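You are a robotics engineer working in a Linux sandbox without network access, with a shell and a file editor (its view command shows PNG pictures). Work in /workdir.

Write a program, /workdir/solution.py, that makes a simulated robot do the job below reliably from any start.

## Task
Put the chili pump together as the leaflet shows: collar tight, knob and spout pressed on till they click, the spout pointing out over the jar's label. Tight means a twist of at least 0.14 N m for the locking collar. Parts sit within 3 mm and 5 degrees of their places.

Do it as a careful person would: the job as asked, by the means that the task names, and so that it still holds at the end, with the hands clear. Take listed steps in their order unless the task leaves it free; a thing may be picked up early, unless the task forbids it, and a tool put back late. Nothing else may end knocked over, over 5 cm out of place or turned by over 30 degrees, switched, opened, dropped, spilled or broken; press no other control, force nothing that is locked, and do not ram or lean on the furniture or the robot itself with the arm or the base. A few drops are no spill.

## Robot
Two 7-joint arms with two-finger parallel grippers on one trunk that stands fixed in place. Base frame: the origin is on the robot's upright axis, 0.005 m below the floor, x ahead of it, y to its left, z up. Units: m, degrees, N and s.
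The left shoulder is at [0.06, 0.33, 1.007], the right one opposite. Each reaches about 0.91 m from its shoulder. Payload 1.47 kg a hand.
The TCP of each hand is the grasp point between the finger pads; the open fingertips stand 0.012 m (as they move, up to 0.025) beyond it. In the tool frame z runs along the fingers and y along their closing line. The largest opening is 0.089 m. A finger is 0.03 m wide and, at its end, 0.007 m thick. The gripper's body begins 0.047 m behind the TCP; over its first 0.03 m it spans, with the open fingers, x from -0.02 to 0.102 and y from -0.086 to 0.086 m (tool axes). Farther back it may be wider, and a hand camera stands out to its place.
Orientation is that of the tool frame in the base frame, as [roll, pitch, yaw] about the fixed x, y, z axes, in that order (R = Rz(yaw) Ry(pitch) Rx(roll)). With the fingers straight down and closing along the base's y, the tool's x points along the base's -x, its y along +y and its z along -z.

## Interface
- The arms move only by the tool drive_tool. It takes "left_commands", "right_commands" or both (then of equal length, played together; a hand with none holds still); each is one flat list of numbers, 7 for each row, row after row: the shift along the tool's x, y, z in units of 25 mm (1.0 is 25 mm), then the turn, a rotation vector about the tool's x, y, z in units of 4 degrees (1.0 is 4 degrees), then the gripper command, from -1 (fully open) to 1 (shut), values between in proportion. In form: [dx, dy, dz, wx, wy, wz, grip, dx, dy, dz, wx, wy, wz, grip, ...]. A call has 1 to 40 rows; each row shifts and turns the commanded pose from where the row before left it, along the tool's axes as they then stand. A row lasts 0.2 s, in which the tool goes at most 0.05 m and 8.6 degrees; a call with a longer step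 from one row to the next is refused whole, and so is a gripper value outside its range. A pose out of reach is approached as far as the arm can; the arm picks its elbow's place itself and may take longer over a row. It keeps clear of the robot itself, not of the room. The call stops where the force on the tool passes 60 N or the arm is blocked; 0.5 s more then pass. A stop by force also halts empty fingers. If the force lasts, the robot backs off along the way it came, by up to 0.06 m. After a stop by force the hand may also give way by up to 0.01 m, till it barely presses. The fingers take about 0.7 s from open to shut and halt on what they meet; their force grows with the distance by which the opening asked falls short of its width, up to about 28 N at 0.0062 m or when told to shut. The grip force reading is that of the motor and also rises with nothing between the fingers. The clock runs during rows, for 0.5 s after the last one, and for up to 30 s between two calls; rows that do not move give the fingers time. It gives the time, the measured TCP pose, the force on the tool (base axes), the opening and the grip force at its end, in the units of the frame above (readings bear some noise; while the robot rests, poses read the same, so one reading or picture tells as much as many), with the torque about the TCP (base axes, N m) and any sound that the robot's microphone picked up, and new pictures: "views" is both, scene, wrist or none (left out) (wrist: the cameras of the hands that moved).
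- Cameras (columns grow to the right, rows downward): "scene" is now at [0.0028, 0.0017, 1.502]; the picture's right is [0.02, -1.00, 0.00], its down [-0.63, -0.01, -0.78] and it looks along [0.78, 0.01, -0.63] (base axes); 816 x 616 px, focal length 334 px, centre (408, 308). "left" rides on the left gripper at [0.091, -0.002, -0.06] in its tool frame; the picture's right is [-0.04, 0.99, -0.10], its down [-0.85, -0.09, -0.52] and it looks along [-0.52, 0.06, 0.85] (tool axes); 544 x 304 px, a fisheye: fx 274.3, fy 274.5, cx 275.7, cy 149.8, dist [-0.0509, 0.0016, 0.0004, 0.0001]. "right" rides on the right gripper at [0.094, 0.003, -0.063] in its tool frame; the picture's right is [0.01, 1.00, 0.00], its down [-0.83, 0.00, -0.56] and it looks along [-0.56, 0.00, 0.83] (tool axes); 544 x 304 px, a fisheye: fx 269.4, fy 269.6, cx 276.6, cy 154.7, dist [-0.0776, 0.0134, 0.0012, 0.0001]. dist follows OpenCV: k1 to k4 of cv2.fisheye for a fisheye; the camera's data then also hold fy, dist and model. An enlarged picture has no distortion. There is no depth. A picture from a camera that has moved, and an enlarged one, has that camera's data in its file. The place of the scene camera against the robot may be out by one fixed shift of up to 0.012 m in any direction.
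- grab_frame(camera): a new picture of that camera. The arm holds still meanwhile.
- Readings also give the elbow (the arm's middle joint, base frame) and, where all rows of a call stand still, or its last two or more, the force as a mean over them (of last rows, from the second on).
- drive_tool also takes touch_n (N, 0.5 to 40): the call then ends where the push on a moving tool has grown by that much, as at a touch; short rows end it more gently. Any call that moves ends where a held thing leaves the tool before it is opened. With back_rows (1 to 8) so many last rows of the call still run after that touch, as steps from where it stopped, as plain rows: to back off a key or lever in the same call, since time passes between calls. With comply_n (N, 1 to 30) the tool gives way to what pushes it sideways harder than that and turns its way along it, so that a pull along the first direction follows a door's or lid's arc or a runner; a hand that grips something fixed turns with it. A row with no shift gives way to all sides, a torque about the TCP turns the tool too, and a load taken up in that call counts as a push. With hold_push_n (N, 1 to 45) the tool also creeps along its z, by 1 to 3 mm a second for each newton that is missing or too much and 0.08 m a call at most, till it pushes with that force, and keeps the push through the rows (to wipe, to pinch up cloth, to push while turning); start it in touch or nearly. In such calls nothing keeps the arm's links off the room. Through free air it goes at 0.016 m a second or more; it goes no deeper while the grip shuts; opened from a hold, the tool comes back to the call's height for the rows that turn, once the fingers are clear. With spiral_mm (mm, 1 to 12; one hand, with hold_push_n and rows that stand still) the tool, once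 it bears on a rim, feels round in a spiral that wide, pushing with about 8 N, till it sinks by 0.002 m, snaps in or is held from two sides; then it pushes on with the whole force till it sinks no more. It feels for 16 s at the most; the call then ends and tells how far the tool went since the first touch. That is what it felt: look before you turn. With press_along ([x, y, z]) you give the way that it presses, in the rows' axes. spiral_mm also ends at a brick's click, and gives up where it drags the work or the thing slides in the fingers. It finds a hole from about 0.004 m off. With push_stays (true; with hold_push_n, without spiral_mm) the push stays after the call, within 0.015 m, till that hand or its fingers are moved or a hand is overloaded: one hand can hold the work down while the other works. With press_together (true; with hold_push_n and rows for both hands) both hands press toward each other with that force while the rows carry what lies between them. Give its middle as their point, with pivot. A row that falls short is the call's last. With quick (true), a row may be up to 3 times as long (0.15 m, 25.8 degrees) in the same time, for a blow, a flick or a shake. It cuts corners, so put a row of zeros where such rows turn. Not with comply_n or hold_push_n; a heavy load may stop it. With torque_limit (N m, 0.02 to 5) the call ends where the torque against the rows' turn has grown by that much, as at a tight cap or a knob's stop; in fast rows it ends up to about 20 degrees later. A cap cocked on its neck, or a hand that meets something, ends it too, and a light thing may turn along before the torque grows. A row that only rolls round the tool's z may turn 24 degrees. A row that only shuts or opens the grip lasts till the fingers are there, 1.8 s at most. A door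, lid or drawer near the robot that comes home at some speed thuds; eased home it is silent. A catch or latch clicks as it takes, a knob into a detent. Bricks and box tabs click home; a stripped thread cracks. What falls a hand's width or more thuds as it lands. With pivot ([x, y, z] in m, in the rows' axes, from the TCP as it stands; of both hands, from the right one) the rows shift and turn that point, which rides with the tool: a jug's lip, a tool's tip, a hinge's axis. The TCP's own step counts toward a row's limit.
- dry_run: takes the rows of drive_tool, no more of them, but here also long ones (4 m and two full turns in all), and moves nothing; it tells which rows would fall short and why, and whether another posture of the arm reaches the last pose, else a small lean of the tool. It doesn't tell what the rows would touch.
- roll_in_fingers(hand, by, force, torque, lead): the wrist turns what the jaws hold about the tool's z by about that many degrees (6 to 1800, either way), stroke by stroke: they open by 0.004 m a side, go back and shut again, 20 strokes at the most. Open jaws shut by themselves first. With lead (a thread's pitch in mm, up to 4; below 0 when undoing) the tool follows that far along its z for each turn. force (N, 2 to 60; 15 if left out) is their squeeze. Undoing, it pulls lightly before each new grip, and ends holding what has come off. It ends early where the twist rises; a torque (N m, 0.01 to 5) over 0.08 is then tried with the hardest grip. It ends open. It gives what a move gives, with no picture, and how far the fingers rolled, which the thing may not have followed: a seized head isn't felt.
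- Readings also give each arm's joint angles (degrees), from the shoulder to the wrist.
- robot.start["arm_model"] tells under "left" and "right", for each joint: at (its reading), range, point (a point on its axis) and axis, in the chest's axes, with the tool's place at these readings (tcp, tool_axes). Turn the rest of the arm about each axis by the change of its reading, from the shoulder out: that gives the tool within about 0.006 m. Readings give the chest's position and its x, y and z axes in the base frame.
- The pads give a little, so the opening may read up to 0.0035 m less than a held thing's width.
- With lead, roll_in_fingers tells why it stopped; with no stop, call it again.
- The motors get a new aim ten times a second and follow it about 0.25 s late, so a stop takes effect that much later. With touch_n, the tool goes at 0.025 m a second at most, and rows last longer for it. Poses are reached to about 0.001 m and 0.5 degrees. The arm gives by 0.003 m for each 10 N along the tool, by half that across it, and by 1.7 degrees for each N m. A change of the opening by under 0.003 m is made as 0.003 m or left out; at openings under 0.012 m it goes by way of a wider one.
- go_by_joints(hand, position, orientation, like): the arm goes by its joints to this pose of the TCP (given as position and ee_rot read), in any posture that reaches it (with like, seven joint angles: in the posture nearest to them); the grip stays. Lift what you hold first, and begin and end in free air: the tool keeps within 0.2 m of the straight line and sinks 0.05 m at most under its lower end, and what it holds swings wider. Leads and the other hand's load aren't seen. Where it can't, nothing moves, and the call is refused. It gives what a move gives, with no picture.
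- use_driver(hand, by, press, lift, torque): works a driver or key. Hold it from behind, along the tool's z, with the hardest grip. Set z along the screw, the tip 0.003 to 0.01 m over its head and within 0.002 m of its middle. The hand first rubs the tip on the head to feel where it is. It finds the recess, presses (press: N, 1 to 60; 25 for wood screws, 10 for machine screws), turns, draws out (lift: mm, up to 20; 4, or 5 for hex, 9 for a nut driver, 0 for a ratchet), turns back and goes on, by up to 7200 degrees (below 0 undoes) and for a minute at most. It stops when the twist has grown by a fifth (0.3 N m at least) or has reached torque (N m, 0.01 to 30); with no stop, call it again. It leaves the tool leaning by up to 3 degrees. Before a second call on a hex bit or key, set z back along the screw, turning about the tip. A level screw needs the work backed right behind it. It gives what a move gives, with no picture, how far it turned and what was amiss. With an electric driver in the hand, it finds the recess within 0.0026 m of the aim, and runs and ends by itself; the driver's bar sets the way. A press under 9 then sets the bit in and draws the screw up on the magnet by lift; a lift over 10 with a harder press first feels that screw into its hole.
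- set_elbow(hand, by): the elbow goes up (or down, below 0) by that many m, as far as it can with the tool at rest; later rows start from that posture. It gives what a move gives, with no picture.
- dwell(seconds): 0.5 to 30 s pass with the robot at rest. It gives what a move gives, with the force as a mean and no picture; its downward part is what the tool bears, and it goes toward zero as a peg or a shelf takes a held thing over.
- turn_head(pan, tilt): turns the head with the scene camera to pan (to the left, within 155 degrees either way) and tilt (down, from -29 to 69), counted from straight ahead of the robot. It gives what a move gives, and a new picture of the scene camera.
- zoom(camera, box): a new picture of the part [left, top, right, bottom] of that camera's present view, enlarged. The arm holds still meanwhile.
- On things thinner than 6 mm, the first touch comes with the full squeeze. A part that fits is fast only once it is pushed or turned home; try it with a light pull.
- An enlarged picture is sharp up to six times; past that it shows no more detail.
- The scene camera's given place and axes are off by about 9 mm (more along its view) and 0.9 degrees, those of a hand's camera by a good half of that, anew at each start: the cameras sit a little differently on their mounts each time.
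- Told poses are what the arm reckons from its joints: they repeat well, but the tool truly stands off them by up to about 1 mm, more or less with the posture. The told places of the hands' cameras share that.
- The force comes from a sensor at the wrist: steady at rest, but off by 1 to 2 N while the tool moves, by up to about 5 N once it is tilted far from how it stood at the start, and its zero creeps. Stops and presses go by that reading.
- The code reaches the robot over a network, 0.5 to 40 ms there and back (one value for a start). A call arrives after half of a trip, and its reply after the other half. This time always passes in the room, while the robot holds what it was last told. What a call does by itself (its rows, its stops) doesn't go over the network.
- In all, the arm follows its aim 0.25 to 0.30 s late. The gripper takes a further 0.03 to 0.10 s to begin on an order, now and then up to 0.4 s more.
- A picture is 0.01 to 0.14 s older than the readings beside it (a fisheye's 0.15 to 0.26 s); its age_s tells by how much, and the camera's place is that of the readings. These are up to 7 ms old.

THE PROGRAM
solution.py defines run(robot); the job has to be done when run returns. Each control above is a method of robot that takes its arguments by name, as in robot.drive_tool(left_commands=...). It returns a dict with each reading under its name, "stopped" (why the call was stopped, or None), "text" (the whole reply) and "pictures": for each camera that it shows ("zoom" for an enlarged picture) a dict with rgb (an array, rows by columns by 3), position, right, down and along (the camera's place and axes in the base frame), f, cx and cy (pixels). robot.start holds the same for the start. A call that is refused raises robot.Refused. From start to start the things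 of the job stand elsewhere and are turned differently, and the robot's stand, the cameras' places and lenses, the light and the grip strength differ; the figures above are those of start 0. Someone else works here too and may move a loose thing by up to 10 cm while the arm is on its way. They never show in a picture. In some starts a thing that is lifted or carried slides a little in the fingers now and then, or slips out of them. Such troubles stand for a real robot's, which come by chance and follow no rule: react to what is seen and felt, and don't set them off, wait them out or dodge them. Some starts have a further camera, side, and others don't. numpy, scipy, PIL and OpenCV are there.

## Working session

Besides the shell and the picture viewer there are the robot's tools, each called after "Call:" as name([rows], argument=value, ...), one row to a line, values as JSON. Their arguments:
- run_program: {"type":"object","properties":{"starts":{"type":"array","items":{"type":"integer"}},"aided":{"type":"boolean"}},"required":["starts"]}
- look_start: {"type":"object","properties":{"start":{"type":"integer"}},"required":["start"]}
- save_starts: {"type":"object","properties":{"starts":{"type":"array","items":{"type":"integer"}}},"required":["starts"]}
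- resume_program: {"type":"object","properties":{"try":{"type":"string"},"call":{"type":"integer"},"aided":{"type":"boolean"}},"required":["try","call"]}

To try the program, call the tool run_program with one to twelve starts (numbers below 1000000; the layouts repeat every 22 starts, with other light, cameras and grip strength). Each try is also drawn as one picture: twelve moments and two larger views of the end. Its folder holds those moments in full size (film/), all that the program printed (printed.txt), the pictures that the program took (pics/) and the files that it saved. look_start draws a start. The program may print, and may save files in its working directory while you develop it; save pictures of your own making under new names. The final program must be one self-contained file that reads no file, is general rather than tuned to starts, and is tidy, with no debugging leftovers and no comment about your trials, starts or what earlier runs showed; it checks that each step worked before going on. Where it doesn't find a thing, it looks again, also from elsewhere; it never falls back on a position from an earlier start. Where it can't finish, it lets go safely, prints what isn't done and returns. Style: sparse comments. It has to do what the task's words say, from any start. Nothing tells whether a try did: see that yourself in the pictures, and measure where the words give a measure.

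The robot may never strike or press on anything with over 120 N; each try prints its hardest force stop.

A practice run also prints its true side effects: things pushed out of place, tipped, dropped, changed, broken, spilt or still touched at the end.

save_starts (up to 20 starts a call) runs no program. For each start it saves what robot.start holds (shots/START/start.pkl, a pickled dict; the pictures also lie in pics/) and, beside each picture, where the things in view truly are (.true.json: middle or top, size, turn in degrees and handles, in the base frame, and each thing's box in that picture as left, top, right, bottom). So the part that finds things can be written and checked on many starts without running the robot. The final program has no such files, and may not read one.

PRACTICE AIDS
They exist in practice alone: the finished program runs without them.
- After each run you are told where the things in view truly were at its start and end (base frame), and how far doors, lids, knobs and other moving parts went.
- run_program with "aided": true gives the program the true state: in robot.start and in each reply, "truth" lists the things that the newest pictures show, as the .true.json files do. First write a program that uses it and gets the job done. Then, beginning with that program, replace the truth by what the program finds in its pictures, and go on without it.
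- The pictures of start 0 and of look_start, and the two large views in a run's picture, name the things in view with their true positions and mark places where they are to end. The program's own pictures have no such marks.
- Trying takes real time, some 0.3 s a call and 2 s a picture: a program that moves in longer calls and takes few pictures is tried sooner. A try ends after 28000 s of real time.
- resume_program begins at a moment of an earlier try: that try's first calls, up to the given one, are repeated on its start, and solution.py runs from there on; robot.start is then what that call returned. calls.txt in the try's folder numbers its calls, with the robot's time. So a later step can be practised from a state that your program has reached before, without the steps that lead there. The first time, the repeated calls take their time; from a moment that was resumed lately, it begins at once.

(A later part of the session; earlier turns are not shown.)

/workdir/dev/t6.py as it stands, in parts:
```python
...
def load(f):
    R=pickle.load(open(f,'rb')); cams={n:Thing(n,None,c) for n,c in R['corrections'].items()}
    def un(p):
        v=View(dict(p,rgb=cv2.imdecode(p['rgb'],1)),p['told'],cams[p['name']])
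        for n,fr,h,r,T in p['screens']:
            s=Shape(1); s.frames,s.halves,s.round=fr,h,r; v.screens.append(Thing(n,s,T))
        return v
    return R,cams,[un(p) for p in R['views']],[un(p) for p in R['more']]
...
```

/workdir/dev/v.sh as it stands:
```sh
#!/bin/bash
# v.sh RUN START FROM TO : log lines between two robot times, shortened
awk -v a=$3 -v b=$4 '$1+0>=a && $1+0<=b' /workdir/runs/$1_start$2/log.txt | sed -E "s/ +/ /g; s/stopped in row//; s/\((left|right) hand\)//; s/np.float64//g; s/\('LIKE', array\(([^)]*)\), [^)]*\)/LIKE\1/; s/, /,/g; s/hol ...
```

```bash
cd /workdir && grep -n "WALL" runs/053_start150/log.txt | sed -E 's/ +/ /g' | cut -c1-150 | head -8; dev/v.sh 053 150 0 200 200 | grep -E "match_cameras|find_board"; ls runs/053_start150 | head -60; cat src/f_world.py; python - <<'E'
import pickle,glob
for f in sorted(glob.glob('/workdir/runs/053_start150/w*.pkl'))[:3]+sorted(glob.glob('/workdir/runs/053_start1008/w*.pkl'))[:1]:
    d=pickle.load(open(f,'rb')); print(f,d['table'])
E
```

```text
161: 328.8 . l 2 [0.3398, 0.3303, 1.1455] [174.0, 29.4, 128.2] F [0.2, -0.1, -0.6] M [-0.03, -0.01, 0.0] w 0.0196 WALL -0.116
171: 345.2 . l 0 ('LIKE', array([-37., -54., 7., 135., 34., 88., 99.]), [-37.4, -53.8, 7.3, 135.4, 34.2, 88.3, 99.2]) [0.3398, 0.3303, 1.1455] [174.0,
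172: 345.9 . l 0 ('LIKE', array([-37., -54., 7., 135., 34., 88., 99.]), [-37.4, -53.8, 7.3, 135.4, 34.2, 88.3, 99.2]) [0.3398, 0.3303, 1.1455] [174.0,
182: 349.1 . l 2 [0.3398, 0.3302, 1.1455] [174.0, 29.4, 128.2] F [0.1, -0.4, -0.7] M [0.01, -0.03, 0.02] w 0.0196 WALL -0.116
186: 351.4 . l 0 ('LIKE', array([-37., -54., 7., 135., 34., 88., 99.]), [-37.4, -53.8, 7.3, 135.4, 34.2, 88.3, 99.2]) [0.3398, 0.3303, 1.1455] [174.0,
187: 352.2 . l 0 ('LIKE', array([-37., -54., 7., 135., 34., 88., 99.]), [-37.4, -53.8, 7.3, 135.4, 34.2, 88.3, 99.2]) [0.3398, 0.3302, 1.1455] [174.0,
202: 358.5 . l 0 ('LIKE', array([-37., -54., 7., 135., 34., 88., 99.]), [-37.4, -53.8, 7.3, 135.4, 34.2, 88.3, 99.2]) [0.3398, 0.3303, 1.1455] [174.0,
203: 359.2 . l 0 ('LIKE', array([-37., -54., 7., 135., 34., 88., 99.]), [-37.4, -53.8, 7.3, 135.4, 34.2, 88.3, 99.2]) [0.3398, 0.3303, 1.1455] [174.0,
 45.4 find_board -> (True,[ 0.6756 -0.0916 0.7499] lean 0.0@-130 x@-95.0) 0.5s
 54.9 match_cameras -> (True,(0.7339509172417729),array([ 8.59,2.59,17.3 ,-0.22,0.64,0.43]),[board],d001) 0.7s
 116.0 match_cameras -> (True,(0.7333950777308643),array([11. ,5.83,11.47,-0.11,0.44,0.15]),[board,body,jar],d004) 0.7s
calls.txt
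d001_survey.jpg
d002_body.jpg
d003_jar.jpg
d004_survey.jpg
d005_leaflet.jpg
d006_plunger.jpg
d007_collar.jpg
d008_knob.jpg
d009_spout.jpg
d010_survey.jpg
d011_jar.jpg
d012_jar.jpg
d013_body.jpg
d014_jar.jpg
d015_body.jpg
d016_load.jpg
d017_load.jpg
d018_jar.jpg
d019_body.jpg
d020_body.jpg
d021_load.jpg
d022_align.jpg
d023_align.jpg
d024_jar.jpg
d025_body.jpg
d026_body.jpg
d027_plunger.jpg
d028_body.jpg
d029_plunger.jpg
d030_body.jpg
d031_plunger.jpg
d032_body.jpg
d033_plunger.jpg
d034_body.jpg
d035_plunger.jpg
d036_body.jpg
d037_plunger.jpg
d038_body.jpg
d039_plunger.jpg
d040_body.jpg
d041_plunger.jpg
d042_body.jpg
d043_plunger.jpg
d044_body.jpg
d045_plunger.jpg
d046_body.jpg
d047_plunger.jpg
d048_body.jpg
d049_plunger.jpg
d050_body.jpg
d051_plunger.jpg
d052_body.jpg
d053_plunger.jpg
d054_body.jpg
d055_plunger.jpg
d056_body.jpg
d057_plunger.jpg
d058_body.jpg
d059_plunger.jpg


# ---------------------------------------------------------------- what is where

class Trouble(Exception):
    pass


class NoWay(Trouble):
    pass


class Lost(Trouble):
    pass


def make(name, T):
    return Thing(name, SHAPES[name], T)


def inside(outline, points):
    """How far points lie inside a convex outline, seen from above."""
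    return -(points[..., :2] @ outline[:, :2].T + outline[:, 2]).max(-1)


class World:
    def __init__(self):
        self.things = {}
        self.fitted = []  # the parts that sit in their places
        self.table, self.walls = None, np.array([(0, 1, -0.53), (0, -1, -0.53)])

    @property
    def level(self):
        return self.things['board'].at[2] if 'board' in self.things else 0

    @property
    def focus(self):
        """The middle of the work."""
        return np.mean([self.things[name].middle for name in ('board', 'jar') if name in self.things], axis=0)

    def set_table(self, corners):
        """Every edge of the table but the front one may have a wall along it."""
        self.table = ConvexHull(corners).equations
        self.walls = self.table[self.table[:, 2] < 0]

    def besides(self, *names):
        return [thing for thing in self.things.values() if thing.name not in names]

    def tall(self, *names):
        return [thing for thing in self.besides(*names) if thing.middle[2] + thing.shape.radius > self.level + 0.13]

    def seat(self, name):
        return self.things['jar' if name == 'body' else 'body'].pose @ SEATS[name]

    def socket(self, name):
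        return apply(self.seat(name), SOCKET * UP)

    def reseat(self):
        """The jar and the fitted parts go by where the body was seen."""
        for name in self.fitted[1:]:
            self.things[name] = make(name, self.seat(name))
        if self.fitted:
            self.things['jar'] = make('jar', self.things['body'].pose @ inv(SEATS['body']))

    def misfit(self, name):
        """How the part stands against its place: sideways, too high, tilted, turned."""
        T = inv(self.seat(name)) @ self.things[name].pose
        probe = UP * (PLATE_UNDER if name == 'body' else 0.005)
        away = apply(T, probe) - probe
        return norm(away[:2]), away[2], angle(T[:3, 2], UP), 0 if name in ROUND else heading(T[:3, 0])

    def entered(self, name):
        sideways, high, tilt, yaw = self.misfit(name)
        if name == 'body':
            return sideways < 0.02 and -0.006 < high < 0.03 and abs(yaw) < 30
        return sideways < 0.006 and -0.006 < high < ENTRY[name] - 0.003 and tilt < 20

    def rise(self, name):
        """How far above its place a part has to be brought before it is lowered."""
        return self.misfit(name)[1] + 0.004 if self.entered(name) else ENTRY[name] + 0.016

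    def clearance(self, points, things):
        flat = points.reshape(-1, 3)
        free = np.minimum(np.minimum(flat[:, 2] - self.level, inside(self.walls, flat)), 0.05)
        for thing in things:
            near = norm(flat - thing.middle) < thing.shape.radius + 0.05
            free[near] = np.minimum(free[near], thing.distance(flat[near]))
        return free.reshape(points.shape[:-1])

    def hand_clearance(self, tools, points, things):
        margin = np.clip((-points[:, 2] - 0.02) / 6, 0, 0.015)
        return (self.clearance(apply(tools, points), things) - margin).min(-1)

    def forearm_clear(self, arm, tools, things):
        elbow, wrist = arm.posture(tools)[:2]
        points = np.vstack([wrist + share * (elbow - wrist) - 0.03 * UP for share in (0, 0.15, 0.3, 0.45)])
        clear = inside(self.walls, points) > ARM_RADIUS + 0.01
        for thing in things:
            near = norm(points - thing.middle) < thing.shape.radius + 0.055
            clear[near] &= thing.distance(points[near]) > 0.055
        return clear.reshape(4, -1).all(0)

    def ground(self, centre, radius, step):
        """A grid of spots on the table and on the board."""
        ticks = np.arange(-radius, radius, step)
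        spots = np.stack(np.meshgrid(centre[0] + ticks, centre[1] + ticks, [self.level]), -1).reshape(-1, 3)
        spots = spots[inside(self.table, spots) > -0.02]
        spots[:, 2] += BOARD_TOP * (self.past_board(spots) < 0)
        return spots

    def rest_on_table(self, name):
        """A part that lies on the table or the board tells their height better than a look from afar."""
        part, board = self.things[name], self.things['board']
        points = part.point(part.shape.points)
        high = (points[:, 2] - self.level - BOARD_TOP * (self.past_board(points) < -0.004)).min()
        if abs(high) < 0.007:
            board.pose = shift(z=high) @ board.pose

    def past_board(self, spots):
        return (np.abs(apply(inv(self.things['board'].pose), spots)[:, :2]) - BOARD_HALF).max(1)

    def free_spots(self, name):
        """Flat spots with room for a part, and how much room is to spare at each."""
        footprint = {'body': 0.06, 'spout': 0.052}.get(name, 0.024)
        spots = self.ground(self.things['board'].at, 0.5, 0.015)
        room = np.minimum(inside(self.table, spots) - 0.03, 3 * (np.abs(self.past_board(spots)) - footprint) + footprint)
        for thing, height in itertools.product(self.besides(name, 'board'), (0.01, 0.11)):
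            room = np.minimum(room, thing.distance(spots + height * UP) - 0.035 * (name == 'body'))
        for radius, _, x, y in BOARD_PEGS:
            room = np.minimum(room, norm(spots - self.things['board'].point((x, y, BOARD_TOP))) - radius)
        room -= footprint
        return spots[room > 0.015], room[room > 0.015]

    def handy_spots(self, name, arms):
        """A few free spots near both arms, with a cost for being crowded or close to the table's edge."""
        spots, room = self.free_spots(name)
        distances = np.array([norm((spots - arm.shoulder)[:, :2]) for arm in arms])
        crowding = 3 * np.maximum(0.045 - room, 0) + np.maximum(0.16 - inside(self.table, spots), 0)
        wish, chosen = 0.6 * distances.max(0) + 0.4 * distances.min(0) + crowding, []
        while len(chosen) < 8 and np.isfinite(wish).any():
            chosen.append(wish.argmin())
            wish[norm(spots - spots[chosen[-1]]) < 0.07] = np.inf
        return spots[chosen], 10 * crowding[chosen]
/workdir/runs/053_start150/w013_pick.pkl [[-0.05233596 -0.99862953 -0.63194874]
 [ 0.99862953 -0.05233596 -1.23057741]
 [-0.99862953  0.05233596  0.5088229 ]
 [ 0.05233596  0.99862953 -0.27672495]]
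/workdir/runs/053_start150/w016_place.pkl [[-0.05233596 -0.99862953 -0.63194874]
 [ 0.99862953 -0.05233596 -1.23057741]
 [-0.99862953  0.05233596  0.5088229 ]
 [ 0.05233596  0.99862953 -0.27672495]]
/workdir/runs/053_start150/w019_pick.pkl [[-0.05233596 -0.99862953 -0.63194874]
 [ 0.99862953 -0.05233596 -1.23057741]
 [-0.99862953  0.05233596  0.5088229 ]
 [ 0.05233596  0.99862953 -0.27672495]]
/workdir/runs/053_start1008/w013_pick.pkl [[-0.05233596 -0.99862953 -0.67719546]
 [ 0.99862953 -0.05233596 -1.23308953]
 [-0.99862953  0.05233596  0.50483958]
 [ 0.05233596  0.99862953 -0.79885819]]
```

View /workdir/runs/053_start150/film.png

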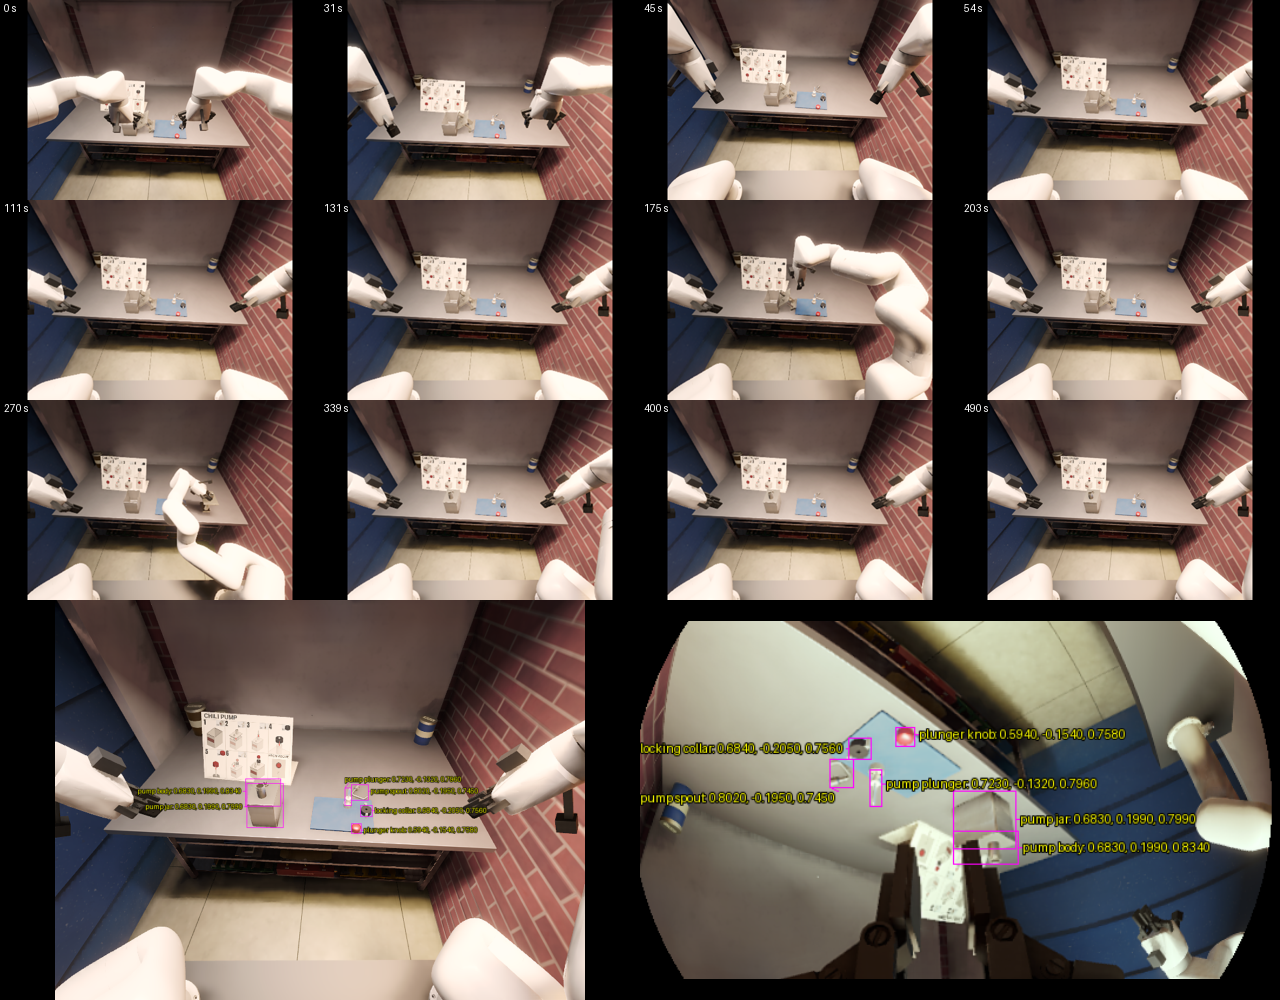

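```bash
cd /workdir && python - <<'E'
import pickle,glob,numpy as np,collections
rows=collections.defaultdict(list)
for d in sorted(glob.glob('runs/0[3-5]*')):
    fs=sorted(glob.glob(d+'/w*_pick.pkl'))
    if not fs: continue
    t=pickle.load(open(fs[0],'rb')).get('table')
    if t is None or len(t)!=4: continue
    s=int(d.split('start')[-1])
    L=t[t[:,1].argmax()];R=t[t[:,1].argmin()];F=t[t[:,0].argmin()];B=t[t[:,0].argmax()]
    rows[s%22].append(f"{-L[2]:.2f}/{-R[2]:.2f}/{-L[2]-R[2]:.2f}/{-B[2]-F[2]:.2f}")
for k in sorted(rows): print(k,' '.join(rows[k][-9:]))
E
ls runs/053_start150/pics | head -40; cat dev/t3.py; cat dev/replay.py
```

```text
0 0.83/0.65/1.48/0.69 0.96/0.64/1.61/0.70 0.85/0.64/1.48/0.70 0.84/0.64/1.48/0.70
1 0.72/0.76/1.48/0.73 0.72/0.76/1.48/0.74 0.72/0.75/1.47/0.74
2 0.88/0.61/1.48/0.70 0.88/0.61/1.49/0.70 1.02/0.60/1.63/0.70 1.02/0.60/1.63/0.70 0.87/0.60/1.47/0.70 0.88/0.60/1.48/0.70
3 0.81/0.65/1.46/0.84 0.80/0.68/1.48/0.88 0.88/0.69/1.57/0.87
4 0.96/0.70/1.66/0.65 0.78/0.70/1.48/0.67 0.81/0.70/1.51/0.67 1.01/0.70/1.71/0.67
5 0.96/0.52/1.48/0.77 0.96/0.52/1.48/0.77 1.06/0.51/1.57/0.77 1.05/0.51/1.56/0.77 0.96/0.51/1.47/0.75 0.97/0.51/1.48/0.79
6 1.03/0.58/1.61/0.72 1.04/0.59/1.62/0.72 0.89/0.58/1.48/0.72 0.89/0.59/1.48/0.72
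7 1.02/0.71/1.73/0.72 1.02/0.70/1.72/0.73 1.01/0.71/1.73/0.73 1.02/0.71/1.73/0.73 0.77/0.71/1.48/0.71
8 0.82/0.57/1.38/0.78 0.82/0.57/1.38/0.78 0.88/0.56/1.44/0.78 0.88/0.56/1.45/0.78 0.77/0.57/1.34/0.78 0.89/0.56/1.45/0.78 0.80/0.56/1.36/0.78
9 0.90/0.59/1.49/0.70 0.89/0.60/1.48/0.70 0.95/0.59/1.54/0.70 0.89/0.60/1.48/0.72
10 0.85/0.63/1.48/0.69 0.85/0.63/1.48/0.69 1.02/0.63/1.64/0.70 0.87/0.64/1.51/0.70
11 0.76/0.72/1.48/0.82 0.88/0.72/1.60/0.81 0.77/0.72/1.49/0.82
12 0.82/0.65/1.47/0.70 0.83/0.65/1.47/0.70 1.02/0.65/1.67/0.70 1.03/0.64/1.67/0.70 1.03/0.64/1.67/0.70 0.83/0.65/1.48/0.70 0.92/0.64/1.56/0.70
13 0.95/0.70/1.65/0.76 0.99/0.71/1.70/0.76 0.78/0.70/1.48/0.76 0.78/0.70/1.48/0.76 0.94/0.70/1.64/0.76 0.79/0.70/1.49/0.77 0.78/0.71/1.49/0.76
14 1.03/0.53/1.57/0.76 0.94/0.53/1.47/0.77 0.95/0.53/1.48/0.78 0.96/0.53/1.49/0.79
15 0.82/0.74/1.56/0.74 0.74/0.74/1.48/0.72 0.74/0.74/1.48/0.72 0.77/0.74/1.51/0.72 0.74/0.73/1.48/0.72 0.74/0.74/1.48/0.72
16 0.62/0.86/1.48/0.73 0.60/0.87/1.47/0.73 0.59/0.88/1.47/0.72 0.59/0.87/1.47/0.71 0.60/0.88/1.47/0.70 0.60/0.88/1.48/0.77
17 0.85/0.62/1.47/0.76 0.81/0.62/1.43/0.76 0.82/0.62/1.43/0.76 0.86/0.61/1.48/0.76 0.85/0.61/1.46/0.76 0.79/0.62/1.41/0.77
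18 0.85/0.63/1.48/0.67 0.84/0.63/1.47/0.68 0.86/0.62/1.49/0.68 0.80/0.68/1.48/0.73 0.28/0.63/0.91/0.72
19 0.87/0.62/1.48/0.78 1.03/0.62/1.64/0.78 0.86/0.62/1.48/0.78 1.02/0.61/1.63/0.78 0.87/0.62/1.48/0.78
20 0.79/0.74/1.53/0.67 0.90/0.74/1.64/0.68 0.90/0.74/1.64/0.67
21 0.93/0.54/1.47/0.79 0.94/0.54/1.48/0.79 1.05/0.54/1.59/0.79 1.06/0.54/1.60/0.79
000_left.json
000_left.png
000_right.json
000_right.png
000_scene.json
000_scene.png
007_zoom.json
007_zoom.png
009_zoom.json
009_zoom.png
010_zoom.json
010_zoom.png
013_zoom.json
013_zoom.png
014_zoom.json
014_zoom.png
022_zoom.json
022_zoom.png
024_zoom.json
024_zoom.png
025_zoom.json
025_zoom.png
028_zoom.json
028_zoom.png
029_zoom.json
029_zoom.png
030_scene.json
030_scene.png
031_scene.json
031_scene.png
032_zoom.json
032_zoom.png
033_zoom.json
033_zoom.png
034_zoom.json
034_zoom.png
035_zoom.json
035_zoom.png
036_zoom.json
036_zoom.png
from replay import *
ims=[]
for k in [k for k in range(22) if k!=20]:
    J=job(k); t0=time.time(); ok=J.eyes.match_cameras(); W=J.world
    print(k,ok,W.table[:,2].round(2),end="; ")
    v=J.rig.overview(); im=v.rgb.copy()
    sp=W.ground(W.things['board'].at,1.2,.01); sp=sp[inside(W.table,sp)<-.008]
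    for p in v.project(sp)[0]: cv2.circle(im,tuple(p.astype(int).tolist()),1,(0,255,0),-1)
    cv2.putText(im,str(k),(420,140),0,1.2,(255,255,0),3); ims.append(im[100:480,408:])
grid(ims,6,w=300)
from lib import *
import time
class Replay:
    class Refused(Exception): pass
    def __init__(s,k):
        s.R=R=pickle.load(open(f'/workdir/rec/{k}.pkl','rb')); s.start=dict(R['state'],pictures=R['lenses'])
        s.pics=sorted([(n,dict(p,rgb=cv2.imdecode(p['rgb'],1))) for n,p in R['pics']],key=lambda x:x[1]['f']); s.n=0
    def grab_frame(s,camera): return dict(text='',pictures={camera:[p for n,p in s.pics if n=='scene'][0]})
    def zoom(s,camera,box):
        L=s.R['lenses'][camera]; l,t,r,b=box; s.n+=1
        c=(np.array([(l,t),(r,t),(r,b),(l,b)],float)-[L['cx'],L['cy']])/[L['f'],L.get('fy',L['f'])]
        if 'dist' in L: c=cv2.fisheye.undistortPoints(c[None],np.eye(3),np.array(L['dist'],float))[0]; size=np.array([544,544])
        else: size=np.array([816,616])
        f=(size/np.ptp(c,axis=0)).min(); cc=size/2-f*(c.min(0)+c.max(0))/2; out=np.zeros((size[1],size[0],3),np.uint8)
        for n,p in s.pics:
            if n!=camera: continue
            k=f/p['f']; im=cv2.GaussianBlur(p['rgb'],(0,0),.35/k) if k<.7 else p['rgb']
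            M=np.array([[k,0,cc[0]-.5-k*(p['cx']-.5)],[0,k,cc[1]-.5-k*(p['cy']-.5)]])
            w=cv2.warpAffine(im,M,tuple(map(int,size)),flags=cv2.INTER_CUBIC,borderMode=cv2.BORDER_REPLICATE); m=cv2.warpAffine((im.max(2)>0).astype(np.uint8),M,tuple(map(int,size)),flags=0)>0
            out[m]=w[m]; last=p
        return dict(text='',pictures={'zoom':dict(last,rgb=out,f=f,cx=cc[0],cy=cc[1])})
def job(k):
    r=Replay(k); J=Job(r); J.rig.mounts=r.R['mounts']; J.rig.corrections=dict(r.R['corrections']); J.world.things['board']=make('board',r.R['board']); J.T=r.R['truth']; J.r=r
    J.peek=lambda p:None; J.watch=lambda p:None; J.look_round=lambda a:[]
    return J
```

```bash
cd /workdir && cat src/j_job.py
```

```text
# ---------------------------------------------------------------- the job

TIGHT = 0.24  # N m, safely over what is asked
PITCH = 0.002
# A part that comes to rest higher than this above its place bears on a rim.
CAUGHT = {'body': 0.0025, 'plunger': 0.0492, 'collar': 0.008, 'knob': 0.007, 'spout': 0.007}
# Where a part is pressed, and how far off their middle tilted fingertips touch it.
CROWNS = {'plunger': ((0, 0, 0.1), 0), 'knob': ((0, 0, 0.023), 0.013), 'spout': ((0, -0.011, 0.061), 0.010)}
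STIRRING = np.diff([np.sin(a / 4) * np.array([np.cos(a), np.sin(a), 0]) for a in np.linspace(0, 4 * np.pi, 11)], axis=0)
EASING = (0.35, 0.3, 0.2, 0.1, 0.05, 0)


class Load:
    def __init__(self, arm, name, grasp, width):
        self.arm, self.name, self.grasp, self.width = arm, name, grasp, width


class Job:
    def __init__(self, robot):
        self.rig, self.world = Rig(robot), World()
        self.eyes, self.planner = Eyes(self.rig, self.world), Planner(self.world, self.rig.arms)
        self.load = None
        self.parked, self.homes = set(self.rig.arms), {}
        self.labelled, self.tight, self.straddles = False, False, 0

    # ------------------------------------------------------------ getting about

    def travel(self, arm, goal, may_go_back=True):
        rig, load = self.rig, self.load
        other = next(other for other in rig.arms if other is not arm)
        self.park(other)
        self.parked.discard(arm)
        things = [*self.world.besides(load and load.name), rig.links(other),
                  Thing('gripper', rig.gripper(other).shape, rig.tool(other))]
        points = rig.gripper(arm).points
        if load:
            points = np.vstack([points, apply(inv(load.grasp), SHAPES[load.name].points)])
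        upright = load.grasp if load and load.name == 'body' else DOWN
        try:
            postures, tools = self.planner.way(arm, rig.angles(arm), rig.tool(arm), goal, points, things, upright, bool(load))
        except NoWay:
            if load or not may_go_back or arm not in self.homes:
                raise
            rig.pass_through(arm, self.planner.way_back(arm, rig.angles(arm), self.homes[arm], points, things))
            return self.travel(arm, goal, False)
        rig.pass_through(arm, postures)
        time = np.linspace(0, 1, len(tools) // 3 + 2)
        stopped = rig.drive(arm, tools[np.round((len(tools) - 1) * time ** 2 * (3 - 2 * time)).astype(int)])
        self.feel_load()
        if stopped:
            raise Trouble(stopped)
        if norm(rig.tool(arm)[:3, 3] - goal[:3, 3]) > 0.002:
            rig.move(arm, goal)

    def park(self, *arms):
        for arm in arms:
            if arm not in self.parked and not (self.load and self.load.arm is arm):
                self.travel(arm, arm.rest)
                self.rig.grip(arm, OPEN)
                self.parked.add(arm)
                self.homes[arm] = self.rig.angles(arm)

    def watch(self, point):
        """Lets both hands rest with their cameras facing a point."""
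        for arm in self.rig.arms:
            inward, tools = -np.sign(arm.shoulder[1]) * np.array([0, 0.04, 0.08]), []
            for y, lean in itertools.product(inward, range(0, 31, 5)):
                place = arm.shoulder + REST + (0, y, 0)
                tools += list(shift(*place) @ turn('z', heading(point - place)) @ turn('y', -lean) @ DOWN @ spins(range(0, 360, 5)))
            tools = np.array(tools)
            cameras, (_, wrists, *_, rolls) = tools @ self.rig.mounts[arm.name], arm.posture(tools)
            cost = (arm.strain(tools) + (angle(cameras[:, :3, 2], point - cameras[:, :3, 3]) / 12) ** 2
                    + 10 * (rolls * arm.posture(arm.rest)[5] < 0) + 20 * np.abs(tools[:, 1, 3] - arm.shoulder[1])
                    + 200 * np.maximum(ARM_RADIUS + 0.035 - inside(self.world.walls, wrists), 0))
            arm.rest = tools[cost.argmin()]
            self.parked.discard(arm)
            self.park(arm)

    def look_round(self, arm):
        """Views with the hand pointing at the work and rolled to either side: they tell how its camera is tilted."""
        point, views = self.world.focus, []
        side = np.sign(arm.posture(arm.rest)[5])
        aims = np.array([shift(*point) @ turn('z', heading(point - arm.shoulder)) @ turn('y', -lean) @ DOWN
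                         @ shift(z=-0.26 / np.cos(np.radians(lean))) for lean in range(15, 50, 5)])
        with contextlib.suppress(Trouble):
            for tool in aims[arm.strain(aims).argmin()] @ spins(side * np.array([100, 0, -100])):
                self.travel(arm, tool)
                views.append(self.rig.zoom(arm.name, point, 0.26))
        self.park(arm)
        return [view for view in views if view]

    def prepare(self):
        rig, eyes = self.rig, self.eyes
        for arm in rig.arms:
            self.parked.discard(arm)
            self.park(arm)
            if not eyes.calibrate_hand(arm):
                rig.move(arm, arm.rest @ turn('y', 20))
                eyes.calibrate_hand(arm)
                rig.move(arm, arm.rest)
        for y in (0, 0.3, -0.3):
            rig.turn_head(np.mean([arm.shoulder for arm in rig.arms], axis=0) + (0.6, y, -0.2))
            if eyes.find_board():
                middle = self.world.things['board'].at * [1, 0.5, 1] + 0.08 * UP
                rig.turn_head(middle * [1, 0, 1])
                eyes.find_table()
                self.watch(middle)
                if eyes.match_cameras():
                    return
        raise Trouble('the parts board was not found')

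    # ------------------------------------------------------------ keeping track of things

    def peek(self, point, along=-UP):
        """Lets a free hand's camera look at a point, about along that direction."""
        options = []
        for arm in self.rig.arms if not self.load else ():
            toward = turn('z', heading(point - arm.shoulder))
            for lean, spin in itertools.product((0, 20, 40), spins(range(-135, 136, 45))):
                turned = toward @ turn('y', -lean) @ DOWN @ spin
                camera = turned @ self.rig.mounts[arm.name]
                tool = shift(*point - camera[:3, 3] - 0.42 * camera[:3, 2]) @ turned
                options.append((arm.strain(tool) + angle(camera[:3, 2], along) / 10, arm, tool))
        for cost, arm, tool in sorted(options, key=lambda option: option[0])[:3]:
            if np.isfinite(cost):
                with contextlib.suppress(Trouble):
                    return self.travel(arm, tool)

    def searches(self, name, hint):
        """Ever wider searches: near the hint, on and in the jar, all over the table, from above, and in any pose."""
        world, seek = self.world, self.eyes.seek
        hint, board, jar = np.r_[hint[:2], world.level], world.things['board'], world.things.get('jar')
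        around = 0.17 + 2 * SHAPES[name].radius
        yield seek(name, hint, around, 0)
        for oddness in (1, 2):
            yield seek(name, hint, around, oddness)
            for height in ((0.125, 0.09, 0.055, 0.02) if name == 'body' else (0.128,)) if jar else ():
                yield seek(name, jar.point(JAR_HEIGHT * UP), 0.09 + SHAPES[name].radius / 2, oddness, jar.at[2] + height)
            for place in ((0.05, 0, 0), (0.05, -0.4, 0), (0.05, 0.45, 0), (0.35, 0, 0)):
                yield seek(name, board.at + place, 0.25, 2 - oddness)
            for thing in filter(None, (jar, board)):
                behind = thing.at + 0.08 * oddness * unit(thing.at * [1, 1, 0])
                self.peek(behind)
                yield seek(name, behind, 0.2, 1)
            self.park(*self.rig.arms)

    def discover(self, name, hint, patience=None, best=(0, None)):
        for guess in itertools.islice(self.searches(name, hint), patience):
            best = max(best, guess, key=lambda guess: guess[0])
            if best[0] > SURE + 0.05:
                break
        return best[1] if best[0] > LIKELY else None

    def find(self, name):
        """Makes sure of where a loose thing is now."""
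        world = self.world
        near_place = name in ORDER[1:] and name in world.things and world.misfit(name)[0] < 0.04
        for hands_clear in (False, True):
            if near_place and self.eyes.gauge(name) or (hands_clear or not near_place) and self.eyes.confirm(name):
                return
            self.park(*self.rig.arms)
        last = world.things.pop(name, None)
        thing = self.discover(name, last.middle, None, self.eyes.judge(last)) if last else self.discover(name, world.focus)
        if not thing:
            raise Lost(f'the {name} was not found')
        world.things[name] = thing

    def find_jar(self):
        last = self.world.things.get('jar')
        self.find('jar')
        jar = self.world.things['jar']
        along = jar.pose[:3, 1] * np.sign(jar.pose[:3, 1] @ jar.at)
        if last and jar.pose[:3, 1] @ last.pose[:3, 1] < 0:
            jar.pose = jar.pose @ turn('z', 180)
        self.labelled = self.labelled and bool(last) and angle(jar.pose[:3, 1], last.pose[:3, 1]) < 45
        for side in (1, -1, 0):
            if self.eyes.read_label() or self.labelled:
                self.labelled = True
                return
            self.peek(jar.middle, side * along - UP)
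        del self.world.things['jar']
        raise Lost('the label was not seen')

    def find_pump(self):
        """Makes sure of where the jar is, with the parts that are in it."""
        world, eyes = self.world, self.eyes
        if not eyes.confirm('body' if world.fitted else 'jar'):
            self.park(*self.rig.arms)
            if not world.fitted:
                self.find_jar()
            elif not eyes.confirm('body'):
                last = {part: world.things.pop(part) for part in ('jar', *world.fitted)}
                pump = self.discover('pump', last['jar'].at)
                world.things.update(last)
                if not pump:
                    raise Lost('the jar was not found')
                world.things['body'] = make('body', pump.pose @ SEATS['body'])
        world.reseat()

    # ------------------------------------------------------------ holding

    def feel_load(self):
        load = self.load
        if load:
            self.world.things[load.name] = make(load.name, self.rig.tool(load.arm) @ inv(load.grasp))
            if self.rig.width(load.arm) < min(load.width - 0.005, 0.012):
                self.load = None
                raise Trouble(f'the {load.name} is not in the fingers')

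    def held(self):
        """The held part, free to have slid, swung and rolled between the pads."""
        self.feel_load()
        part, pads = self.world.things[self.load.name], self.rig.pads(self.load.arm)
        x, _, z = part.pose[:3, 2] @ pads[:3, :3]
        part.doubt, part.hinge = (0.006, 0.0003, 0.006, 0.7, 5, 4), pads @ turn('y', heading((z, x)))
        return part

    def look_at_load(self):
        load, part = self.load, self.held()
        tool, views, best = self.rig.tool(load.arm), self.eyes.close_views(part), (0, None)
        swings = [part.hinge @ turn('y', swung) @ inv(part.hinge) for swung in sorted(range(-90, 91, 10), key=abs)]
        for change in swings + [shift(z=-slid) for slid in np.arange(0.008, 0.6 * part.shape.radius, 0.008)]:
            guess = copy.copy(part)
            guess.pose = change @ part.pose
            score = trial(guess, views, self.world.besides(), (0.012, 0.006, 0.003, 0.0015, 0.0008)[part.name != 'body':])
            best = max(best, (score, guess), key=lambda guess: guess[0])
            if score > SURE:
                break
        if best[0] > LIKELY:
            load.grasp = inv(best[1].pose) @ tool
        self.feel_load()

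    def close_on(self, arm, tool, width):
        if self.rig.creep(arm, tool, 5) > 0.0035:
            self.withdraw(arm, width)
            raise Trouble('the fingers met something on their way')
        self.rig.grip(arm, 0)
        if not -0.0045 < self.rig.width(arm) - width < 0.0025:
            self.withdraw(arm, width)
            raise Trouble('the grip is not as wide as the part')

    def withdraw(self, arm, width):
        """Opens the hand and draws it back till nothing is left between the fingers."""
        rig, world = self.rig, self.world
        rig.grip(arm, max(width, rig.width(arm) - 0.008) + SPARE)
        self.load, tool = None, rig.tool(arm)
        for distance in STANDOFF + np.array([0, 0.015, 0.03]):
            if world.clearance(apply(backed(tool, distance), gripper(0).points), world.besides()).min() > 0.012:
                break
        rig.drive(arm, straight(tool, backed(tool, distance), 0.012))

    def approach(self, arm, tool, width):
        self.rig.grip(arm, width + SPARE)
        self.travel(arm, backed(tool))

    def take(self, name):
        world, rig, planner = self.world, self.rig, self.planner
        for _ in range(4):
            choice, planned = planner.pick(name), world.things[name].pose
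            arm, tool, width = choice.arm, choice.tools[0], choice.width
            grasp = inv(planned) @ tool
            planner.tried.append(tool)
            self.approach(arm, tool, width)
            for thing in world.besides(name, 'leaflet', *world.fitted):
                if thing.distance(tool[None, :3, 3])[0] < 0.06:
                    self.eyes.confirm(thing.name)
            self.find(name)
            world.rest_on_table(name)
            seen = world.things[name].pose
            if gap(name, planned, seen) < 0.01 and np.isfinite(planner.tightness(name, seen @ grasp, width, choice.slack + 0.15)):
                if norm(offset(rig.tool(arm), backed(tool))) > 0.05:  # the hand has made way for a look
                    self.approach(arm, tool, width)
                rig.move(arm, backed(seen @ grasp, 0.035))
                self.close_on(arm, seen @ grasp, width)
                self.load = Load(arm, name, grasp, width)
                return
        raise Trouble(f'the {name} cannot be gripped')

    def lift(self):
        world, load, part = self.world, self.load, self.held()
        if load.name != 'body' or not world.entered('body'):
            start, goal = self.rig.tool(load.arm), lifted(part) @ load.grasp
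            goals = np.array([shift(*share * (start - goal)[:2, 3]) @ goal for share in np.linspace(0, 0.8, 5)])
            free = world.clearance(apply(goals @ inv(load.grasp), part.shape.points), world.besides(load.name)).min(1)
            self.rig.drive(load.arm, straight(start, goals[np.minimum(free, 0.012).round(3).argmax()], 0.008, 3))
        self.look_at_load()

    def set_down(self, tool):
        """Sets the held part on the table, unless it has shifted in the fingers on the way."""
        load = self.load
        self.travel(load.arm, shift(z=LIFT) @ tool)
        expected = self.world.things[load.name].pose
        self.look_at_load()
        if gap(load.name, expected, self.world.things[load.name].pose) > 0.01:
            return False
< truncated lines 298-311 >
...       else:
                self.look_at_load()
            home = world.seat(load.name) @ load.grasp
            hover = shift(z=height) @ home
            if load.name in ('collar', 'knob'):
                rod = world.things['plunger']
                rod.doubt = (0.0003, 0.0003, 0.002, 0.7, 0.7, 0)
                trial(rod, views, world.besides(), (0.002, 0.001, 0.0005))
                hover = shift(*(rod.point(0.1 * UP) - world.seat('knob')[:3, 3])[:2]) @ hover
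            error = offset(hover, rig.tool(load.arm))
            if norm(error[:2]) > 0.0004 or np.degrees(norm(error[3:])) > 0.6:
                rig.drive(load.arm, straight(rig.tool(load.arm), hover))
            if norm(error[:2]) < 0.0015 and np.degrees(norm(error[3:])) < 2:
                return home

    def sink(self, home):
        """Lowers the held part into its place, feeling for the way in where it bears on a rim."""
        rig, arm, name = self.rig, self.load.arm, self.load.name
        unloaded = rig.reading(arm, 'force')
        for attempt in range(3):
            if attempt:
                rig.push(arm, 8, spiral_mm=3)
                home = shift(*(rig.tool(arm) - home)[:2, 3]) @ home
            rig.creep(arm, shift(z=-0.009) @ home, 3.5, 0.002)
            self.feel_load()
            if (rig.tool(arm) - home)[2, 3] > CAUGHT[name]:
                self.look_at_load()
                slid = (self.world.seat(name) @ self.load.grasp - home)[2, 3]
                home = shift(z=slid * (slid > 0.004)) @ home
            high = (rig.tool(arm) - home)[2, 3]
            if high < -0.006:
                break
            if high < CAUGHT[name]:
                if name in ('plunger', 'spout'):
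                    self.bear(arm, name, home, unloaded, 29)  # the pads slide at about this force
                return True
        return False

    def bear(self, arm, name, home, unloaded, most=45):
        """Pushes a part down, ever harder, till it is home. The arm is kept in line as it bends; a part that sticks is rocked."""
        rig, seat, force, stalls, bent = self.rig, self.world.seat(name), 13, 0, np.zeros(6)
        axes, pivot = np.kron(np.eye(2), home[:3, :3]), (inv(home) @ seat)[:3, 3].tolist()
        while stalls < 3 and (name == 'plunger' or not rig.clicked):
            tool = rig.tool(arm)
            if (tool - home)[2, 3] < (0.0015 if name == 'plunger' else -0.006):
                break
            mend = 0.7 * offset(seat, tool @ inv(home) @ seat) * [1, 1, 0, 1, 1, 1]
            mend[:2] += np.clip(0.0003 * (rig.reading(arm, 'force') - unloaded)[:2], -0.002, 0.002)
            steps = np.c_[0 * STIRRING - 0.0005 * stalls * UP, np.radians(0.7 * stalls + (name == 'plunger')) * STIRRING]
            stopped = rig.push(arm, force, (steps + mend / len(steps)) @ axes, pivot=pivot)
            if stopped and 'blocked' not in stopped:
                return
            sunk, bent = (tool - rig.tool(arm))[2, 3], (bent + mend) * (not stopped)
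            stalls += force == most and sunk < 0.0025
            force = min(force + 8 * int(sunk < 0.005), most)
        rig.push(arm, max(1, unloaded[2] + 1), np.outer(EASING, -bent) @ axes, pivot=pivot)

    def deliver(self):
        world, rig, load = self.world, self.rig, self.load
        for attempt in range(5):
            if attempt:
                self.find_pump()
            tool, on_pump = self.planner.place(load)
            if not on_pump:
                if self.set_down(tool):
                    return
                continue
            load.grasp, rise = inv(world.seat(load.name)) @ tool, world.rise(load.name)
            if load.name == 'spout' and not attempt and world.misfit('spout')[0] > 0.02:
                with contextlib.suppress(NoWay):
                    self.travel(load.arm, shift(z=0.12) @ tool)  # for a look before going down beside the knob
                continue
            if not world.entered(load.name):
                self.travel(load.arm, shift(z=rise) @ tool)
            home = self.align(rise)
            if home is not None and load.name == 'body' and rig.creep(load.arm, shift(z=0.016) @ home, 5) < 0.004:
                home = self.align(0.014)
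            if home is not None:
                if self.sink(home):
                    return
                rig.creep(load.arm, shift(z=0.012) @ rig.tool(load.arm), 5)
                self.feel_load()
        raise Trouble(f'the {load.name} does not go into its place')

    # ------------------------------------------------------------ making fast

    def stroke(self, name, sweeps):
        """The best grasp for turning a part by one of the sweeps, and that sweep."""
        starts, grasps, choices = twins(name, self.world.things[name].pose), grasps_of(name), {}
        for arm, (sweep, extra) in itertools.product(self.rig.arms, sweeps.items()):
            stages = [self.planner.options(arm, name, starts @ spin, grasps, 0, extra)
                      for spin in spins(np.linspace(0, sweep, int(abs(sweep)) // 30 + 2))]
            stages[0].cost = np.mean([stage.cost for stage in stages], axis=0)
            choices[self.planner.choose(arm, name, stages[0])] = sweep
        best = best_of(choices, f'no hand can turn the {name}')
        return best.arm, inv(self.world.things[name].pose) @ best.tools[0], best.width, choices[best]

    def tighten(self):
        """Screws the collar down, then nips it up. Bearing on it keeps the jar from turning along."""
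        world, rig = self.world, self.rig
        high, snug, self.tight = world.misfit('collar')[1], False, False
        collar = world.things['collar'] = make('collar', shift(z=high) @ world.seat('collar'))
        arm, grasp, width, sweep = self.stroke('collar', {-165: 0, -105: 0.4, -60: 1, -30: 3})
        self.approach(arm, collar.pose @ grasp, width)
        for _ in range(int(2000 / -sweep)):
            if self.tight or not self.eyes.confirm('body'):
                break
            collar.pose = pose(collar.pose[:3, :3], world.seat('collar')[:3, 3] + high * UP)
            unloaded, zero = rig.reading(arm, 'force'), rig.moment(arm, collar.at)
            self.close_on(arm, collar.pose @ grasp, width)
            if snug:
                for _ in range(14):
                    rig.twist(arm, collar.at, -2, 16)
                    if (rig.moment(arm, collar.at) - zero)[2] > TIGHT:
                        self.tight = True
                        break
                snug = False
            else:
                snug = rig.twist(arm, collar.at, sweep, 10, torque_limit=0.12)
                high = max(high + sweep / 360 * PITCH, 0)
            rig.push(arm, max(1, unloaded[2] + 1))
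            rig.grip(arm, width + SPARE)
            rig.twist(arm, collar.at, wrap(heading((collar.pose @ grasp @ inv(rig.tool(arm)))[:3, 0])))
        self.withdraw(arm, width)

    def snap(self, arm, name, home, unloaded, zero):
        """Presses ever harder till the part clicks. The push is kept aimed at its socket, or it would jam there."""
        rig, socket = self.rig, self.world.socket(name)
        lever, per_newton, bent = CROWNS[name][0][2] - SOCKET, np.zeros(3), np.zeros(3)
        for count, force in enumerate((8, 16, 24, 31, 36, 39, 39, 45, 45, 45)):
            error = (home - rig.tool(arm))[:3, 3]
            if rig.clicked or error[2] > 0.008:
                break
            mend = force * per_newton - bent + error * [0.7, 0.7, 0]
            steps = (0.00025 * count * STIRRING + mend / len(STIRRING)) @ home[:3, :3]
            stopped = rig.push(arm, force, np.pad(steps, ((0, 2), (0, 3))))
            bent = force * per_newton * (not stopped)
            if not stopped:
                aside = np.cross(rig.moment(arm, socket) - zero, UP) / lever / max(force, 16)
                per_newton = np.clip(per_newton + 0.0004 * np.clip(aside, -0.3, 0.3), -0.0003, 0.0003)
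        rig.push(arm, max(1, unloaded[2] + 1), np.outer(EASING, np.r_[-bent @ home[:3, :3], 0, 0, 0]))

    def press(self, name):
        """Presses a part home with the shut fingertips."""
        world, rig, planner = self.world, self.rig, self.planner
        (crown, edge), part = CROWNS[name], world.things[name]
        pokes = Grasps([(spin @ turn('y', tilt) @ DOWN @ shift(-edge * np.sign(tilt), 0, -fingertip(0)), -SPARE, abs(tilt) / 15)
                        for tilt in range(-28, 29, 7) for spin in spins(range(0, 360, 30)) if tilt or name != 'knob'])
        top = pose(at=part.point(crown))
        best = best_of([planner.choose(arm, name, planner.options(arm, name, top[None], pokes, 0.025)) for arm in rig.arms],
                       f'no hand can press the {name}')
        arm, poke = best.arm, inv(top) @ best.tools[0]
        rig.grip(arm, 0)
        self.travel(arm, shift(z=0.025) @ top @ poke)
        if self.eyes.compare(part, crown[2]):
            top, unloaded, zero = part.point(crown), rig.reading(arm, 'force'), rig.moment(arm, world.socket(name))
            rig.move(arm, shift(*top + 0.008 * UP) @ poke)
            rig.creep(arm, shift(*top - 0.01 * UP) @ poke, 4)
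            home = shift(*apply(world.seat(name), crown) - top) @ rig.tool(arm)
            if name == 'plunger':
                self.bear(arm, name, home, unloaded)
            else:
                self.snap(arm, name, home, unloaded, zero)
            rig.drive(arm, straight(rig.tool(arm), shift(z=0.04) @ rig.tool(arm), 0.008))

    def straddle(self):
        """Grips the spout's bend from above, which keeps it aimed, and presses on its shoulder; tells whether a hand can."""
        world, rig, planner, part = self.world, self.rig, self.planner, self.world.things['spout']
        grasps = Grasps([(shift(z=0.027) @ turn('x', lean) @ shift(y=0.00025 * lean) @ spin @ DOWN @ shift(z=-fingertip(0.01)),
                          0.01, abs(lean - 20) / 30) for lean in range(-15, 56, 5) for spin in spins((90, -90))])
        best = min((planner.choose(arm, 'spout', planner.options(arm, 'spout', world.seat('spout')[None], grasps, 0)) for arm in rig.arms),
                   key=lambda choice: choice.cost)
        self.straddles += 1
        if not best.arm or self.straddles > 3:
            return False
        arm, grasp = best.arm, inv(world.seat('spout')) @ best.tools[0]
        self.approach(arm, best.tools[0], best.width)
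        if self.eyes.compare(part, 0.03):
            unloaded, home = rig.reading(arm, 'force'), world.seat('spout') @ grasp
            astride = nudged(home, 0.6 * offset(part.pose @ grasp, home))
            rig.move(arm, backed(astride, 0.045))
            self.close_on(arm, astride, best.width)
            rig.move(arm, shift(z=(astride - home)[2, 3]) @ home)
            self.bear(arm, 'spout', home, unloaded)
            self.withdraw(arm, best.width)
        return True

    # ------------------------------------------------------------ the steps

    def advance(self, name):
        """Does the next thing that a part needs; tells whether it needs nothing more."""
        world = self.world
        self.find_pump()
        if name in ('knob', 'spout') and self.rig.clicked:
            return True
        self.find(name)
        if world.entered(name):
            self.eyes.compare(world.things[name], SHAPES[name].middle[2])
            if name == 'spout' and abs(world.misfit(name)[3]) < 20 and self.straddle():
                return False
        sideways, high, tilt, yaw = world.misfit(name)
        askew = {'body': max(sideways, high) > 0.003 or max(tilt, abs(yaw)) > 3, 'plunger': tilt > 6 and high > 0.042,
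                 'spout': abs(yaw) > 3}
        if not world.entered(name) or askew.get(name):
            self.take(name)
            self.lift()
            self.deliver()
            self.feel_load()
            self.withdraw(self.load.arm, self.load.width)
        elif name == 'body' or high < 0.002 and (name == 'plunger' or name == 'collar' and self.tight):
            return True
        elif name == 'collar':
            self.tighten()
        else:
            self.press(name)
        return False

    def let_go(self):
        """Puts down whatever is held, on a free spot if there is a way to one."""
        with contextlib.suppress(Trouble):
            if self.load and not self.world.entered(self.load.name):
                self.set_down(self.planner.lay_aside(self.load))
        if self.load:
            arm, width = self.load.arm, self.load.width
            self.rig.creep(arm, shift(z=self.world.level - self.rig.tool(arm)[2, 3]) @ self.rig.tool(arm), 4)
            with contextlib.suppress(Trouble):
                self.feel_load()
            self.withdraw(arm, width)

    def install(self, name):
        reason, patience = f'the {name} does not go home', 24
        self.planner.tried.clear()
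        self.rig.clicked = False
        while patience > 0:
            patience -= 1
            try:
                if self.advance(name):
                    self.world.fitted.append(name)
                    return self.world.reseat()
            except Trouble as trouble:
                reason, patience = trouble, patience - 11 * isinstance(trouble, Lost)
                self.let_go()
        raise Trouble(reason)

    def survey(self):
        world = self.world
        for name in ('body', 'jar', 'leaflet', *ORDER[1:]):
            thing = self.discover(name, world.things['board'].at, 2)
            if thing:
                world.things[name] = thing
            if thing and name == 'jar':
                self.watch(world.focus + 0.04 * UP)
                self.eyes.match_cameras()
        self.eyes.match_cameras([view for arm in self.rig.arms for view in self.look_round(arm)])
        self.eyes.remember()
        self.find_jar()

    def inspect(self):
        """With the hands clear, strikes off the parts that are seen not to sit as they should."""
        world, wrong = self.world, []
        self.park(*self.rig.arms)
        self.find_pump()
        for name in ORDER[2:]:
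            part = make(name, world.seat(name))
            views = self.eyes.compare(part, part.shape.middle[2])
            world.things[name] = part
            sideways, high, _, yaw = np.abs(world.misfit(name))
            if not views or agreement(part, views, world.besides()) < LIKELY or max(sideways, high) > 0.003 or yaw > 5:
                wrong.append(name)
        world.fitted = [name for name in world.fitted if name not in wrong]

    def assemble(self):
        self.prepare()
        self.survey()
        for name in ORDER:
            self.install(name)
        self.inspect()


def run(robot):
    job = Job(robot)
    try:
        job.assemble()
    except Trouble as trouble:
        print(f'Stopped: {trouble}.')
    with contextlib.suppress(Trouble):
        job.park(*job.rig.arms)
    missing = [name for name in ORDER if name not in job.world.fitted]
    print('Not done: ' + ', '.join(missing) + '.' if missing else 'The pump is put together.')
```

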